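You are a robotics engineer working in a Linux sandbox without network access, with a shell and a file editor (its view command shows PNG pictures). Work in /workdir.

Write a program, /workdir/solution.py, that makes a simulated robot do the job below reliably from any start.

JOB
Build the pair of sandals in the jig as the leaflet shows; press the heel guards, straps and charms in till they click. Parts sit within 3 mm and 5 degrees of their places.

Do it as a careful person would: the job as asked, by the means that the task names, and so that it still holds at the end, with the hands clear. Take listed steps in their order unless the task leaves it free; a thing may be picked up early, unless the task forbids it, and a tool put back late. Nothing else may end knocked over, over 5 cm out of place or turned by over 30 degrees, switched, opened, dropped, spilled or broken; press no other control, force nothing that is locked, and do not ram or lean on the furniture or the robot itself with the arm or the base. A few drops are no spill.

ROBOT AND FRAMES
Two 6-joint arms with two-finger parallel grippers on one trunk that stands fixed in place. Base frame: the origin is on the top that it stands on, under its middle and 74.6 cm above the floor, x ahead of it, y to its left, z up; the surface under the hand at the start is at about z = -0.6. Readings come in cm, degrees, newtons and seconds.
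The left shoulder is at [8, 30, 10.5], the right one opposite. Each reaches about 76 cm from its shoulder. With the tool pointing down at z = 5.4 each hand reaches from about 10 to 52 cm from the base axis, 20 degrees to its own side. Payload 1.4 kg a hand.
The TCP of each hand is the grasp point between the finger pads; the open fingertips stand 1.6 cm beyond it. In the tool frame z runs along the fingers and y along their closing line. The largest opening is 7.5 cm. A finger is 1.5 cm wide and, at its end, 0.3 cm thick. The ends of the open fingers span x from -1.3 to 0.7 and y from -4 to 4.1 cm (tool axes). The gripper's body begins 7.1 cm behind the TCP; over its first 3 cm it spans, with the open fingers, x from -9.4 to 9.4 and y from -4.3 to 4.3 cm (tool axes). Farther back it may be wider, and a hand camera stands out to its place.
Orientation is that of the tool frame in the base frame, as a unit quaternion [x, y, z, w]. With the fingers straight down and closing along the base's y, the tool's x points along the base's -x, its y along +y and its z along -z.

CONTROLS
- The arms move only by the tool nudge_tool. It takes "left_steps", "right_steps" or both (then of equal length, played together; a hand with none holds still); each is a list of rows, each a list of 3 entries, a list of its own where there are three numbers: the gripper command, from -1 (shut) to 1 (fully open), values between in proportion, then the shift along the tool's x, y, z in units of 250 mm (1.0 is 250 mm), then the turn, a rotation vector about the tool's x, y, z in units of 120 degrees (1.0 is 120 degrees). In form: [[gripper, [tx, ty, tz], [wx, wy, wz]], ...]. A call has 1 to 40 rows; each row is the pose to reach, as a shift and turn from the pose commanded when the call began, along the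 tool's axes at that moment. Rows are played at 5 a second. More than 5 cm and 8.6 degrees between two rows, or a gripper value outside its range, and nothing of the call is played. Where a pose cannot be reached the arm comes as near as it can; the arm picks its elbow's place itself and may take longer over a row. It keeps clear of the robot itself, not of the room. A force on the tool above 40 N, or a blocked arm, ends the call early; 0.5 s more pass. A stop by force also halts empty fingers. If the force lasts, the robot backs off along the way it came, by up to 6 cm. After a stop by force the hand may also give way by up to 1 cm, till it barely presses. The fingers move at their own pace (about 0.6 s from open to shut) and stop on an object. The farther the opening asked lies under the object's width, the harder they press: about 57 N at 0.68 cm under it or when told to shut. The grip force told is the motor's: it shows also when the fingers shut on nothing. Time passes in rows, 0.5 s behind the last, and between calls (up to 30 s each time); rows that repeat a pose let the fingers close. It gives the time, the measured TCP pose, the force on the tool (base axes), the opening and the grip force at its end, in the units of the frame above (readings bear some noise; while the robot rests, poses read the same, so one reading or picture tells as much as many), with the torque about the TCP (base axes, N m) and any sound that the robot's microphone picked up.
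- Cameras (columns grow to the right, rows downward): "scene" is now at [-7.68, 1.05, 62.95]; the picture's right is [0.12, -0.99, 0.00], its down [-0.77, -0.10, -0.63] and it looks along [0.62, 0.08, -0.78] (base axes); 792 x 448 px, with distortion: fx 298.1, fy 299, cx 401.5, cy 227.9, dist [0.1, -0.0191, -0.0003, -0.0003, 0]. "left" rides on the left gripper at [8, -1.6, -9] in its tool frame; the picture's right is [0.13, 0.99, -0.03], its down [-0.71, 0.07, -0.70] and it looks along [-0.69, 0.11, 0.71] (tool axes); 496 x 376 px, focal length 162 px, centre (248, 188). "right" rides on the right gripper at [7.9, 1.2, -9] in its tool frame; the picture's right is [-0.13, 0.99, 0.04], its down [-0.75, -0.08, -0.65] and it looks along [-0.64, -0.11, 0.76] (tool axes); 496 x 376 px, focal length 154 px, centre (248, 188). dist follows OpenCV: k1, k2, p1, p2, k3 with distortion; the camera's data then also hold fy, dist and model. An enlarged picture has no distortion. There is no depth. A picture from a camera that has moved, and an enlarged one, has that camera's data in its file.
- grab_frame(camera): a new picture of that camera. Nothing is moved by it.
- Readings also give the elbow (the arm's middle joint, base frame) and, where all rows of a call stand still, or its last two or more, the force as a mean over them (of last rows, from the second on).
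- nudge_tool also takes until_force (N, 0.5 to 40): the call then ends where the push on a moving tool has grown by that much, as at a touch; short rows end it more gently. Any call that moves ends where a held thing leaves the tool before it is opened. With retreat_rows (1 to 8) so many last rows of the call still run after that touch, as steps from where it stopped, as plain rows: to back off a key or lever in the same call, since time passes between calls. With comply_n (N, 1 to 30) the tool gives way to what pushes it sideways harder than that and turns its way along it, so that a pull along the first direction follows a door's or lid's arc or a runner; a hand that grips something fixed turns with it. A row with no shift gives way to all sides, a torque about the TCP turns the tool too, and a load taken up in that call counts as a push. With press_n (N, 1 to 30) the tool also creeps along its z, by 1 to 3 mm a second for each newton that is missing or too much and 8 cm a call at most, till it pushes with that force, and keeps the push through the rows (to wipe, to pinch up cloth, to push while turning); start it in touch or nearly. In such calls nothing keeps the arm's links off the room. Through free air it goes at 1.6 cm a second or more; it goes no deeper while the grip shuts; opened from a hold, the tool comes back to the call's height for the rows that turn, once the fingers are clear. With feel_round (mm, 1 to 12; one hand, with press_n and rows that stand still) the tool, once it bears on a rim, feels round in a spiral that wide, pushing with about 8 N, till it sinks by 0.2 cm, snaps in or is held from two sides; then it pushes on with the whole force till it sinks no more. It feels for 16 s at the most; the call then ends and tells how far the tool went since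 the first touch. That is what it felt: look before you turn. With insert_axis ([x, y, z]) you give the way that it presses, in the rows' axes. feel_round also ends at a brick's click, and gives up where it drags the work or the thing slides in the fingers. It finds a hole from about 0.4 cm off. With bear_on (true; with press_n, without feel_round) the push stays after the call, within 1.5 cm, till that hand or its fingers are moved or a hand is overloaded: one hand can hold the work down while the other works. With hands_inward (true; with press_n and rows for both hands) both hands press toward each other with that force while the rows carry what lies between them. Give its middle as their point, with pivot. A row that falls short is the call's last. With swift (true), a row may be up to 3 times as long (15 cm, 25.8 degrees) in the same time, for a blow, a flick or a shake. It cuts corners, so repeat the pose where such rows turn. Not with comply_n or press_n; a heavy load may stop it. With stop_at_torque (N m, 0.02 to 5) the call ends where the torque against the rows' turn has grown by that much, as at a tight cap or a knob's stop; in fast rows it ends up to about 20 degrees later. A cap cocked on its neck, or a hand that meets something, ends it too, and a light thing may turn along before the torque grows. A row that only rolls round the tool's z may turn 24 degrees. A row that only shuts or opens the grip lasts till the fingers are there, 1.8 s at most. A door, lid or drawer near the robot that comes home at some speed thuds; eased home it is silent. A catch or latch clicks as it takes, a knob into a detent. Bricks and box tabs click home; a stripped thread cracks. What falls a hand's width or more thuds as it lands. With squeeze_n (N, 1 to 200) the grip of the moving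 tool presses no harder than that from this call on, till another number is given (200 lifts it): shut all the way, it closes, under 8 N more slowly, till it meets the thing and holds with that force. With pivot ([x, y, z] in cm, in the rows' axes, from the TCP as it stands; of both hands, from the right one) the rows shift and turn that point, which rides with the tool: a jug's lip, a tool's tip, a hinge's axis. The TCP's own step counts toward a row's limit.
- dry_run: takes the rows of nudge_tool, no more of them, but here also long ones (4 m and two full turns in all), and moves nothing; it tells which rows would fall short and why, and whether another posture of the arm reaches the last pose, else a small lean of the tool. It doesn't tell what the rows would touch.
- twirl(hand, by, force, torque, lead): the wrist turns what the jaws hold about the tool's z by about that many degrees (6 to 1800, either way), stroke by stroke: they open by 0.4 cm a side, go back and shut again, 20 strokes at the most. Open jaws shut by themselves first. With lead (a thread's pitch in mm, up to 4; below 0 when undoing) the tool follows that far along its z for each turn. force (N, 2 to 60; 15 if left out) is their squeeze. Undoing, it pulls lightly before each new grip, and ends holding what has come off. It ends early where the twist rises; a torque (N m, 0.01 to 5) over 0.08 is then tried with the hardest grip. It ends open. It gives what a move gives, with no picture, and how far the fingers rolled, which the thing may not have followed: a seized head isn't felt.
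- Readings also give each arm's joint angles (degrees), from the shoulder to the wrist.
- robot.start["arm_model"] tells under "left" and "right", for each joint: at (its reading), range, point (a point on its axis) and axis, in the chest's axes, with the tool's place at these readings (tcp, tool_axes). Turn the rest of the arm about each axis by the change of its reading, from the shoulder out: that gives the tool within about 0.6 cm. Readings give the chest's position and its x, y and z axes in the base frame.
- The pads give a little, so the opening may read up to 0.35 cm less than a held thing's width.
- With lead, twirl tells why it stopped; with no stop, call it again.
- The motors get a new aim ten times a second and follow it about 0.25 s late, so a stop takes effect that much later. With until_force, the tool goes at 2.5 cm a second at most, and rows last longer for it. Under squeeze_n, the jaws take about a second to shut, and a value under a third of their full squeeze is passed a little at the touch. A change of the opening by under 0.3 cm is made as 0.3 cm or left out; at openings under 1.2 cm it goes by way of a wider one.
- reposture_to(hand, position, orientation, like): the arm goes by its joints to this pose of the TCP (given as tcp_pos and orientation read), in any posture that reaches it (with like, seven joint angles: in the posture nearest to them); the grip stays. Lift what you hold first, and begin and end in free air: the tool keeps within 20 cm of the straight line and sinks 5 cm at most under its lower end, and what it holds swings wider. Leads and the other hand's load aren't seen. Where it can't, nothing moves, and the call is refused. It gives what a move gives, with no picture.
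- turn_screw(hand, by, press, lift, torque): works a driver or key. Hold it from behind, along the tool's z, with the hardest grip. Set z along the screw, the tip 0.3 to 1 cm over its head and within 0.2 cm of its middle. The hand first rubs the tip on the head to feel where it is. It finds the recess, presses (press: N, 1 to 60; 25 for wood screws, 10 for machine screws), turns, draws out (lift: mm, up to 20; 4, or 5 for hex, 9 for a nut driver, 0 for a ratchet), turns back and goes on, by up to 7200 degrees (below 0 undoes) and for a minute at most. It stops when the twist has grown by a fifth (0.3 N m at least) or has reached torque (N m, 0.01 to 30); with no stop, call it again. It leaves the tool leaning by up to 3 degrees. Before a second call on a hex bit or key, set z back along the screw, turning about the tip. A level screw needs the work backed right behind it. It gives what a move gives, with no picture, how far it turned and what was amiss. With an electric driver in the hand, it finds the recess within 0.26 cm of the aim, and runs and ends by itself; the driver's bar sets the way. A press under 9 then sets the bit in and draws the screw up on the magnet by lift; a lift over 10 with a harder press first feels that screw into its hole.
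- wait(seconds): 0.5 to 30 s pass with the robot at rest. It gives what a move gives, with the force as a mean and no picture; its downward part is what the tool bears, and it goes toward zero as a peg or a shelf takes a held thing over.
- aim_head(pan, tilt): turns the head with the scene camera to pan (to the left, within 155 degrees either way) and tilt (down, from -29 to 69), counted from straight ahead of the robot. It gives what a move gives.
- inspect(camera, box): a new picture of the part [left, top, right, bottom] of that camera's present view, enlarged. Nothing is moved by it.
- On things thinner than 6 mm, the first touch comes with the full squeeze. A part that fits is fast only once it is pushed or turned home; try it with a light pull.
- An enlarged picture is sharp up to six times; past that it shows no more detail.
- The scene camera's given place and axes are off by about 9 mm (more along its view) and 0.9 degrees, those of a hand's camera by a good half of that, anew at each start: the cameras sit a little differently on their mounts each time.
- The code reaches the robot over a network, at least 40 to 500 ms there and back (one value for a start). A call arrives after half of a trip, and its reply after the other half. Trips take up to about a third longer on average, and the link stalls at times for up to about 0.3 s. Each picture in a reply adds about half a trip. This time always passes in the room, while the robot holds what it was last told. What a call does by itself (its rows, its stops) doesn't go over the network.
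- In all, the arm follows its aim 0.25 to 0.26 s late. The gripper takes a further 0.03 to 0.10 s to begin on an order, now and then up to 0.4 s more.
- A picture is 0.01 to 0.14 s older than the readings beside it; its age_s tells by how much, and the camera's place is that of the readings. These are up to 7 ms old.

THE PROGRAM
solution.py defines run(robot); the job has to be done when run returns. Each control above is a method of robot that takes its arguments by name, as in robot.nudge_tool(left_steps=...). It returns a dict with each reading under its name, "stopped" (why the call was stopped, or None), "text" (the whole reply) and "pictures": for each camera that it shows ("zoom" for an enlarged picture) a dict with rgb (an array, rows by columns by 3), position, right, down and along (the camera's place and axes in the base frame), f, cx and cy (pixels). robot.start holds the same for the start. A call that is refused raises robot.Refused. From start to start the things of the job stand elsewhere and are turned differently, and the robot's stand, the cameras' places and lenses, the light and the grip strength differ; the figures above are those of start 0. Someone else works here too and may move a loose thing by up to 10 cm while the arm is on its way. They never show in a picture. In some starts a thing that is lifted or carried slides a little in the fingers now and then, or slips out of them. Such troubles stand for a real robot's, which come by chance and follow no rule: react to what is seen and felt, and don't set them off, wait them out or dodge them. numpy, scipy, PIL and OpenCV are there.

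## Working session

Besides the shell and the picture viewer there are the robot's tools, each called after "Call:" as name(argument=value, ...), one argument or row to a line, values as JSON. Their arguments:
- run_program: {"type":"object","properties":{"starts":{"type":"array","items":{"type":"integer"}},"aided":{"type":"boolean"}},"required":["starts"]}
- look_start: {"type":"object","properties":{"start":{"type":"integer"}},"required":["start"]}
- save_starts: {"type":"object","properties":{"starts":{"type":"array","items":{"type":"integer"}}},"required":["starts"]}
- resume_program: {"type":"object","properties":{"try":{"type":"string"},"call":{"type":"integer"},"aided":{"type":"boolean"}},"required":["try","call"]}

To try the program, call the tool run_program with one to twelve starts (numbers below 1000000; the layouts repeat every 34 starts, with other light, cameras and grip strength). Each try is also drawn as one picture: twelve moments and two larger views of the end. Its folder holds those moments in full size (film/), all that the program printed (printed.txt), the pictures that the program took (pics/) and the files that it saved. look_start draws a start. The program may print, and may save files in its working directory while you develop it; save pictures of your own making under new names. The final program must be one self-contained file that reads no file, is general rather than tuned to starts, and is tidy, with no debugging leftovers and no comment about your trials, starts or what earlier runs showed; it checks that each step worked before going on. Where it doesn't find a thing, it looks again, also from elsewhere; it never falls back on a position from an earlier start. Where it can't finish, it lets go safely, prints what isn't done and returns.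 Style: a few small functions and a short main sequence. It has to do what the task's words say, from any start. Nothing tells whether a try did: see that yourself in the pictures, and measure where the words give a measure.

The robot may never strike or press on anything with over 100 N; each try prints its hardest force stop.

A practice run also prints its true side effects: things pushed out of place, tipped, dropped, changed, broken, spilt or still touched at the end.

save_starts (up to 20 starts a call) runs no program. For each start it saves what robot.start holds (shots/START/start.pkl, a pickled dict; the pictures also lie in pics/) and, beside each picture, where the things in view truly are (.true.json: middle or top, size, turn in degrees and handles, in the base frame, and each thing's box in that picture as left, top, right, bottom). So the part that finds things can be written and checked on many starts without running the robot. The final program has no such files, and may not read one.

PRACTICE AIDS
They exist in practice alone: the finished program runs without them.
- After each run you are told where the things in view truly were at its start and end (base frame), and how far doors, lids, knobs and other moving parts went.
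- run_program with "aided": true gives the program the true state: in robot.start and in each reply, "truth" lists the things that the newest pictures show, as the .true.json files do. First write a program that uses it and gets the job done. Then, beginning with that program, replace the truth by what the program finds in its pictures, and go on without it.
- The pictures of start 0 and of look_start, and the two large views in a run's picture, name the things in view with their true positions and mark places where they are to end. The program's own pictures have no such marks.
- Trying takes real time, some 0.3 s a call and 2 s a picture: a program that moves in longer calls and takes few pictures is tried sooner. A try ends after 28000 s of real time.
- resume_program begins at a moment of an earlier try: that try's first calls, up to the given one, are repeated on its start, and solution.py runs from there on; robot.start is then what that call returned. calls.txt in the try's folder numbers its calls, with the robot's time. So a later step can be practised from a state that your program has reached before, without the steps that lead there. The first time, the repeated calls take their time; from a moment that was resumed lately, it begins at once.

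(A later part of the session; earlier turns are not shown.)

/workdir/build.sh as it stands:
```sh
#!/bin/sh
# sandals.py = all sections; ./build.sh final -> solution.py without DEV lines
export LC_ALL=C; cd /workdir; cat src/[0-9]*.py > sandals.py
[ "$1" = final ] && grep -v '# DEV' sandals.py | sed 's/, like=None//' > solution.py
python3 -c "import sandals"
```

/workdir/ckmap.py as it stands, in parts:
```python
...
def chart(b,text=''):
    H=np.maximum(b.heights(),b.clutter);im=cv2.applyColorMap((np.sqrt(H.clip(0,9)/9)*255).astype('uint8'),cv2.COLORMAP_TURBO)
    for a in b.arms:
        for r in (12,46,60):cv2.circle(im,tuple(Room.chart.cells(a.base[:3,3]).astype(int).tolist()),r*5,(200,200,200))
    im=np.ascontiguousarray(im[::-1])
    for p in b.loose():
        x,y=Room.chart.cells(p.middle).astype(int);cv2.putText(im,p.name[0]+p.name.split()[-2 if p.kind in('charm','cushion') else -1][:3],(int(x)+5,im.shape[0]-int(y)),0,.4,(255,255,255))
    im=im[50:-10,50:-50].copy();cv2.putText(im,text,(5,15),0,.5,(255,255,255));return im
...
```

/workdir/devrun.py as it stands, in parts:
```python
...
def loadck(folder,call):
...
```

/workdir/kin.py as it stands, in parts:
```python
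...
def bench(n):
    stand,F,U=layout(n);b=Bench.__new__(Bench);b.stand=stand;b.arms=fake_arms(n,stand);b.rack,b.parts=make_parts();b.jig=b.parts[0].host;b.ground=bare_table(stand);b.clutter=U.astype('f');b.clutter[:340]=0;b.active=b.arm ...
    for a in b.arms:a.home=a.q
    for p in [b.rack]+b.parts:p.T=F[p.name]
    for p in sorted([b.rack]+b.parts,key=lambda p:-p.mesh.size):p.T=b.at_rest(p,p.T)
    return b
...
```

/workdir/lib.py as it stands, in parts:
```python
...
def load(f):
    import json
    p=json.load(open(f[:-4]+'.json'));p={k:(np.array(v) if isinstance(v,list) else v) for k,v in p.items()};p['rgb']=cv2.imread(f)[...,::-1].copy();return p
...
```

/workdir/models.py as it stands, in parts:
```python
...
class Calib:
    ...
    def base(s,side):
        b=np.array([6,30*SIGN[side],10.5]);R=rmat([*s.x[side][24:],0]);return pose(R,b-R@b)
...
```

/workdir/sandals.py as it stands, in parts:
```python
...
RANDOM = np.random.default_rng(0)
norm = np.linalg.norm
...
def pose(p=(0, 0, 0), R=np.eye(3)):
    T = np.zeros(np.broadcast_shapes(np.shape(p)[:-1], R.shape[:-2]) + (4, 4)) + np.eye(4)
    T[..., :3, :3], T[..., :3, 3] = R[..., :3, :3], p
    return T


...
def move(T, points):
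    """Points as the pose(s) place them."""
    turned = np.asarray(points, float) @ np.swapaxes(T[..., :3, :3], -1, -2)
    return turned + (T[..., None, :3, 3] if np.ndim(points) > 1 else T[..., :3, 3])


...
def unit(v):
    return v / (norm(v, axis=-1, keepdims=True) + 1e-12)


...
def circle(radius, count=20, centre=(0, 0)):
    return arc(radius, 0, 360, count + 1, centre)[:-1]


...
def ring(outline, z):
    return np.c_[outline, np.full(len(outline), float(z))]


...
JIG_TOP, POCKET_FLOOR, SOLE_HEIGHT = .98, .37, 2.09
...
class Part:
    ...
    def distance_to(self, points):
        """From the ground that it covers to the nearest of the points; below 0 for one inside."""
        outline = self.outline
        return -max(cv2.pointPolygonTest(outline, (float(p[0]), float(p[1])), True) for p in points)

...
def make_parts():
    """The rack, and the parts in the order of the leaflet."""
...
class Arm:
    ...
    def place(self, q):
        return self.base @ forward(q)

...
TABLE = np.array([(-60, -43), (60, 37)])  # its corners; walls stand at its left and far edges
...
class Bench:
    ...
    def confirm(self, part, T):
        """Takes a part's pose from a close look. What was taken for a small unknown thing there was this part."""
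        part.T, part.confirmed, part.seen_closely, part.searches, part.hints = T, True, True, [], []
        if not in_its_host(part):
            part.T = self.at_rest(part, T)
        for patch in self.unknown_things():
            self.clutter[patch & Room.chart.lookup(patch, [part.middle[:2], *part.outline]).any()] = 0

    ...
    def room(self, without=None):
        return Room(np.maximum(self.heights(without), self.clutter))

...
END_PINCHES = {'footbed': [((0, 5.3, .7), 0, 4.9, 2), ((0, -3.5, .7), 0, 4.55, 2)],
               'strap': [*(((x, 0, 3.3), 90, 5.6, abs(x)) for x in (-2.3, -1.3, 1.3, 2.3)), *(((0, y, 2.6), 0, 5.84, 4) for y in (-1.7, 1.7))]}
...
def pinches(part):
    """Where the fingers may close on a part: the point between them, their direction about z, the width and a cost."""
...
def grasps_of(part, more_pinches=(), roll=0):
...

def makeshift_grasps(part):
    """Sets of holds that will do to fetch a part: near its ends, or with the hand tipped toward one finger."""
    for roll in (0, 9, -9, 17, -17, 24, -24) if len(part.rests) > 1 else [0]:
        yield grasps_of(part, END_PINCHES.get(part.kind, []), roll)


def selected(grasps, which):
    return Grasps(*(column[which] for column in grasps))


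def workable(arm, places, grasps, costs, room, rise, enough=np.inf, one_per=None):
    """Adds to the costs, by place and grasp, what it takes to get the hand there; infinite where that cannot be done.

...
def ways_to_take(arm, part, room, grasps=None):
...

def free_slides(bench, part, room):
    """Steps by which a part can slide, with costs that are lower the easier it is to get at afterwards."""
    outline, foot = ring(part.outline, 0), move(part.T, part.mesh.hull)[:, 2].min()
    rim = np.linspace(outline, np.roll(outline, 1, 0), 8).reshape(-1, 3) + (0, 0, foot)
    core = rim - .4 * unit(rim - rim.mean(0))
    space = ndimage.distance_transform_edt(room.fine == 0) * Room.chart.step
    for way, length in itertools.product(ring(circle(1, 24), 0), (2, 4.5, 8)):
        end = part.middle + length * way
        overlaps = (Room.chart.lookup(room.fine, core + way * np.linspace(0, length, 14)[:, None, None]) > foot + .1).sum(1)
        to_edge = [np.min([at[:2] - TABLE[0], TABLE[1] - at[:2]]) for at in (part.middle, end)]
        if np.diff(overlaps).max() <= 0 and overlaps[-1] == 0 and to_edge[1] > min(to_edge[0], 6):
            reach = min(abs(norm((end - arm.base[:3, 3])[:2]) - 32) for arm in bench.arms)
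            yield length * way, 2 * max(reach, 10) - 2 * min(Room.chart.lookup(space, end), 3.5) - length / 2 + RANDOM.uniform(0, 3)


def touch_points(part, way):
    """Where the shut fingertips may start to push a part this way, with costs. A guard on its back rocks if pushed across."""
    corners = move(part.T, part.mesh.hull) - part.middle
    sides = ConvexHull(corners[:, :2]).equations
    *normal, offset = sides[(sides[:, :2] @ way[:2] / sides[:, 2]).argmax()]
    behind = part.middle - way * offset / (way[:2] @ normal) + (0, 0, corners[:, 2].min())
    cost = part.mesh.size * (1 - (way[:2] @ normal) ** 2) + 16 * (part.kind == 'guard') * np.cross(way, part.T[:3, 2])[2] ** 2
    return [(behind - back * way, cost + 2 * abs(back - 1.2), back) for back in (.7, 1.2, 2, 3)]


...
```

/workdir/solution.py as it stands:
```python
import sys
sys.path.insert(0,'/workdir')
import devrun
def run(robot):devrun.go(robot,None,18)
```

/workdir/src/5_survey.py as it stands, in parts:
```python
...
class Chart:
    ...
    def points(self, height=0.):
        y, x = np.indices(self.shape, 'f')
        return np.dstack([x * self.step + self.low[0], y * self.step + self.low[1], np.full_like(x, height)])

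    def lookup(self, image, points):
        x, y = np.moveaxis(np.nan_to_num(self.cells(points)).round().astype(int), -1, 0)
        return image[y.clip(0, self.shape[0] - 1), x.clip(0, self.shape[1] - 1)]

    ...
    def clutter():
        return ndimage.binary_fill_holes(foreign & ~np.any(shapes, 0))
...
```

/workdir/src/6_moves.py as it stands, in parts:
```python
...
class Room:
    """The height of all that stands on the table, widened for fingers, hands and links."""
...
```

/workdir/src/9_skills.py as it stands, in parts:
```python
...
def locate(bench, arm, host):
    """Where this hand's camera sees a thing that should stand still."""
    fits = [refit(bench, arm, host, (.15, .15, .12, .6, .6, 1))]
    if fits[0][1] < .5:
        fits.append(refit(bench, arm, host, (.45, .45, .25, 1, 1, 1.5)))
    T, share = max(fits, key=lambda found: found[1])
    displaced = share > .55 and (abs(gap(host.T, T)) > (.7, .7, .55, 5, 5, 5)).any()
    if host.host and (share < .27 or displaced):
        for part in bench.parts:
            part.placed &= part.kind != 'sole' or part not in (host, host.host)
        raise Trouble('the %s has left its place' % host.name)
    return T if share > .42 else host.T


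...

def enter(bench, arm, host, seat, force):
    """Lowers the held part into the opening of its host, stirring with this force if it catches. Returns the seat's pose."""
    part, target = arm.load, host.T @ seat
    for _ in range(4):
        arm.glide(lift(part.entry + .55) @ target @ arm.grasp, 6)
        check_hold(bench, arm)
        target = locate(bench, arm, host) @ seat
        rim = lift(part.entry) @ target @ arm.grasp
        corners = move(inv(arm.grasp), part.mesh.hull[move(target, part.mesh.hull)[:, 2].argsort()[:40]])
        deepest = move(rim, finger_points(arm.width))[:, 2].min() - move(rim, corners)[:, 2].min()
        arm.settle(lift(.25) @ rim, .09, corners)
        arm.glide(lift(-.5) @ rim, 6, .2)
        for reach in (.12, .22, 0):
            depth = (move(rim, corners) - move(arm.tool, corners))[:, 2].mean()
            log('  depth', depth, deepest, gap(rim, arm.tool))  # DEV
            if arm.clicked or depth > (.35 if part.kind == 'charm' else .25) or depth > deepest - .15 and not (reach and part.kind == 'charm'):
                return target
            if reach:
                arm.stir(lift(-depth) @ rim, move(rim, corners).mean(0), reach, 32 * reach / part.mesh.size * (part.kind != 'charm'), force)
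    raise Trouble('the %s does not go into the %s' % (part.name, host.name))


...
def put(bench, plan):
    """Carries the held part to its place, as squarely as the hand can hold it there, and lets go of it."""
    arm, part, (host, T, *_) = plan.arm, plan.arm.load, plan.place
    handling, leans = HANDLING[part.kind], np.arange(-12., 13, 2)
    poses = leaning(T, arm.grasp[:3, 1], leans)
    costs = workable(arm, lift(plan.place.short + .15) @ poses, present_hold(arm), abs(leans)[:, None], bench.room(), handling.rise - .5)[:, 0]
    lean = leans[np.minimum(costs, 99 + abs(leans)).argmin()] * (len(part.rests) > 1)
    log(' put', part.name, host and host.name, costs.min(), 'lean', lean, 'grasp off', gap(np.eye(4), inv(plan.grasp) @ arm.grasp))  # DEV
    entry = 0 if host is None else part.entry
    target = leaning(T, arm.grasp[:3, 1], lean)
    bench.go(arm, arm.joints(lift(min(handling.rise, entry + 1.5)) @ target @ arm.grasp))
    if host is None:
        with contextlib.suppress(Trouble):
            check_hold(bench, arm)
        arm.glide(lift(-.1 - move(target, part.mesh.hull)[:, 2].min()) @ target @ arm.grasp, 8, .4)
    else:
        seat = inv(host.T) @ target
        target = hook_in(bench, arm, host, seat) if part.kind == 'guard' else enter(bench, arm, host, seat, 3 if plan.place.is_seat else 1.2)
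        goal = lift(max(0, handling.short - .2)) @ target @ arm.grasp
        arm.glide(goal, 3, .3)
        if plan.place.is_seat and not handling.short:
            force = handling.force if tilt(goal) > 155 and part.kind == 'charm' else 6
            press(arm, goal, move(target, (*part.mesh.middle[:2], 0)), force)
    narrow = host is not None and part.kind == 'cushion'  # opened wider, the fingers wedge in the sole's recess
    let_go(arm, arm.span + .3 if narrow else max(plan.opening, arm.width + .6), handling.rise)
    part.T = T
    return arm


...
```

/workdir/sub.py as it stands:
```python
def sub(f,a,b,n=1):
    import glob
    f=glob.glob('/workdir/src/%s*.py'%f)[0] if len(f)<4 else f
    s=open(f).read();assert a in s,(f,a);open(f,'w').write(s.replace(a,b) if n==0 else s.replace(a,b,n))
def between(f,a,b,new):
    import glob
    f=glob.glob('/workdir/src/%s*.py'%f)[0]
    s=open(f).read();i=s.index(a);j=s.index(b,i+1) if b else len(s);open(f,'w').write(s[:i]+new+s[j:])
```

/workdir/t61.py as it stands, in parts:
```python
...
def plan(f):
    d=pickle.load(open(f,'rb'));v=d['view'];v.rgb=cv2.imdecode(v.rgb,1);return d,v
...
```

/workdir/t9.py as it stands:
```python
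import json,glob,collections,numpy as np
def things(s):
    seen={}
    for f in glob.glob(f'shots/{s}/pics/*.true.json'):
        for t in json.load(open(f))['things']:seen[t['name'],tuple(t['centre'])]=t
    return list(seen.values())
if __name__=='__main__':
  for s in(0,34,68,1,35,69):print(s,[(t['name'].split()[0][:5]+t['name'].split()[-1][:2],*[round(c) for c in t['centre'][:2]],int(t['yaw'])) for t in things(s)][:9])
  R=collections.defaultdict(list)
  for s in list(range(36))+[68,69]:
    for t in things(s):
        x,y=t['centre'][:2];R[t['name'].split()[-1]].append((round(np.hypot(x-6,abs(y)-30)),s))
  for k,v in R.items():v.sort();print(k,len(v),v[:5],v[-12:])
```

```bash
cd /workdir && export OPENBLAS_NUM_THREADS=1 && python3 - <<'E'
from sub import *
sub('9_',"if host.host and (share < .27 or displaced):","if host.host and (share < .33 or displaced):")
sub('9_','''def enter(bench, arm, host, seat, force):
    """Lowers the held part into the opening of its host, stirring with this force if it catches. Returns the seat's pose."""
    part, target = arm.load, host.T @ seat
''','''def enter(bench, arm, host, seat, for_good):
    """Lowers the held part into the opening of its host, stirring if it catches. Returns the seat's pose."""
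    part, target = arm.load, host.T @ seat
    force, enough = 3 if for_good else 1.2, .35 if for_good and part.kind == 'charm' else .25
''')
sub('9_',"depth > (.35 if part.kind == 'charm' else .25) or","depth > enough or")
sub('9_',"enter(bench, arm, host, seat, 3 if plan.place.is_seat else 1.2)","enter(bench, arm, host, seat, plan.place.is_seat)")
between('8_',"def makeshift_grasps","def selected",'''def makeshift_grasps(part):
    """Sets of holds that will do to fetch a part: near its ends, askew, or with the hand tipped toward one finger."""
    ends = END_PINCHES.get(part.kind, [])
    for slant in (0, 9, 17, 24):
        askew = [(point, angle + side * slant, width / np.cos(np.radians(slant)), cost + 2)
                 for point, angle, width, cost in pinches(part) + ends for side in (-1, 1) if slant and part.mesh.size > 5]
        yield grasps_of(part, ends + askew)
        for side in (-1, 1) if slant and len(part.rests) > 1 else ():
            yield grasps_of(part, ends, side * slant)


''')
between('8_',"def free_slides","def touch_points",'''def free_slides(bench, part, room):
    """Steps by which a part can slide, with costs that are lower the easier it is to get at afterwards."""
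    outline, foot = ring(part.outline, 0), move(part.T, part.mesh.hull)[:, 2].min()
    rim = np.linspace(outline, np.roll(outline, 1, 0), 8).reshape(-1, 3) + (0, 0, foot)
    core = rim - .4 * unit(rim - rim.mean(0))
    space = ndimage.distance_transform_edt(room.fine == 0) * Room.chart.step
    on_a_sandal = foot > SOLE_HEIGHT and bench.jig.distance_to([part.middle]) < 0  # which would be dragged along
    for way, length in itertools.product(ring(circle(1, 24), 0), () if on_a_sandal else (2, 4.5, 8)):
        places = part.middle, part.middle + length * way
        overlaps = (Room.chart.lookup(room.fine, core + way * np.linspace(0, length, 14)[:, None, None]) > foot + .1).sum(1)
        to_edge = [np.min([at[:2] - TABLE[0], TABLE[1] - at[:2]]) for at in places]
        reach = [min(abs(norm((at - arm.base[:3, 3])[:2]) - 32) for arm in bench.arms) for at in places]
        if np.diff(overlaps).max() <= 0 and overlaps[-1] == 0 and to_edge[1] > min(to_edge[0], 6) and reach[1] < max(reach[0], 24):
            yield length * way, 2 * max(reach[1], 10) - 2 * min(Room.chart.lookup(space, places[1]), 3.5) - length / 2 + RANDOM.uniform(0, 3)


''')
s=open('kin.py').read()
s=s.replace("b.clutter[:340]=0;","b.clutter[:340]=0;m=(Room.chart.points()[...,0]<-5)&(b.clutter>2)&(b.clutter[-80]>15)&(np.median(b.clutter[-80][b.clutter[-80]>15]-b.clutter[-90][b.clutter[-80]>15])<3);b.clutter[m]=1+1.5*(b.clutter[m]-2);")
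open('kin.py','w').write(s)
E
./build.sh; python3 - <<'E'
import pickle,time
from devrun import *
print({p.name:round(p.mesh.size,1) for p in make_parts()[1][:12]})
b=loadck('056_start271',256);p=b.parts[10]
b.confirm(p,pickle.load(open('runs/056_start271/snaps/0263.pkl','rb'))['T'])
for g in makeshift_grasps(p):
    t=time.time();print(len(g.pose),[len(ways_to_take(a,p,b.room(p),g).pose) for a in b.arms],round(time.time()-t,1))
b=loadck('056_start271',279);p=b.parts[10]
print([[len(ways_to_take(a,p,b.room(p),g).pose) for a in b.arms] for g in makeshift_grasps(p)])
E
ls layouts | tr '\n' ' '
```

```text
{'left sole': np.float64(17.2), 'right sole': np.float64(17.2), 'left round cushion': np.float64(3.0), 'left square cushion': np.float64(3.9), 'right round cushion': np.float64(3.0), 'right square cushion': np.float64(3.9), 'left footbed': np.float64(15.7), 'right footbed': np.float64(15.7), 'orange heel guard': np.float64(6.4), 'teal heel guard': np.float64(6.4), 'orange strap': np.float64(8.8), 'teal strap': np.float64(8.8)}
9600 [0, 0] 0.1
28800 [0, 0] 0.1
9600 [0, 0] 0.1
9600 [0, 0] 0.1
28800 [0, 0] 0.1
9600 [0, 0] 0.1
9600 [0, 0] 0.1
28800 [0, 10] 0.1
9600 [0, 0] 0.1
9600 [0, 0] 0.1
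[[0, 0], [0, 0], [0, 0], [0, 0], [0, 0], [0, 0], [0, 0], [0, 20], [0, 0], [0, 0]]
0.pkl 1.pkl 10.pkl 11.pkl 12.pkl 13.pkl 14.pkl 15.pkl 16.pkl 17.pkl 18.pkl 19.pkl 2.pkl 20.pkl 21.pkl 22.pkl 23.pkl 24.pkl 25.pkl 26.pkl 27.pkl 28.pkl 29.pkl 3.pkl 30.pkl 31.pkl 32.pkl 33.pkl 4.pkl 5.pkl 6.pkl 7.pkl 8.pkl 9.pkl 
```

```bash
cd /workdir; ls; cat build.sh; cat K; wc -l src/*.py
```

```text
B
K
L
R
S
__pycache__
build.sh
bundle.py
calibs.pkl
charmposes.pkl
ckmap.py
dev.py
devrun.py
e.py
e1.py
guardposes.pkl
jigfit.pkl
jigfit2.pkl
kin.py
layouts
lib.py
mem.txt
models.py
mont.py
o1
o2
old
old_collect.py
outlines.pkl
pics
runs
sandals.py
shots
snaps.py
solution.py
src
src_048
src_049
src_050
src_052
src_053
src_056
start0
sub.py
t1.py
t10.py
t11.py
t12.py
t13.py
t14.py
t15.py
t16.py
t17.py
t18.py
t19.py
t2.py
t20.py
t21.py
t22.py
t23.py
t24.py
t25.py
t26.py
t27.py
t28.py
t29.py
t3.py
t30.py
t31.py
t32.py
t33.py
t34.py
t35.py
t36.py
t37.py
t38.py
t39.py
t4.py
t40.py
t41.py
t42.py
t43.py
t44.py
t45.py
t46.py
t47.py
t48.py
t49.py
t5.py
t50.py
t51.py
t52.py
t53.py
t54.py
t55.py
t56.py
t6.py
t60.py
t61.py
t62.py
t63.py
t64.py
t65.py
t66.py
t67.py
t7.py
t70.py
t71.py
t72.py
t73.py
t74.py
t75.py
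t76.py
t77.py
t78.py
t79.py
t8.py
t80.py
t81.py
t82.py
t83.py
t84.py
t85.py
t86.py
t87.py
t88.py
t89.py
t9.py
t90.py
t91.py
t92.py
t93.py
t94.py
t95.py
v
vis.py
#!/bin/sh
# sandals.py = all sections; ./build.sh final -> solution.py without DEV lines
export LC_ALL=C; cd /workdir; cat src/[0-9]*.py > sandals.py
[ "$1" = final ] && grep -v '# DEV' sandals.py | sed 's/, like=None//' > solution.py
python3 -c "import sandals"
#!/bin/bash
# K "layouts A" "layouts B" [flags] : two offline planner runs side by side
export OPENBLAS_NUM_THREADS=1; cd /workdir
(timeout 560 python3 kin.py $1 $3 > /tmp/k1.txt 2>&1 & timeout 560 python3 kin.py $2 $3 > /tmp/k2.txt 2>&1; wait); cat /tmp/k1.txt /tmp/k2.txt | grep -v "^ direct" | sed 's/\([0-9]\)\.[0-9]*/\1/g; s/  */ /g; s/pad.*//; s/ charm//; s/ heel//' | cut -c1-220
   190 src/1_geometry.py
    15 src/1z_dev.py
   203 src/2_parts.py
   220 src/3_vision.py
   277 src/4_arm.py
   225 src/5_survey.py
   186 src/6_moves.py
   286 src/7_bench.py
   316 src/8_grasps.py
   553 src/9_skills.py
  2471 total
```

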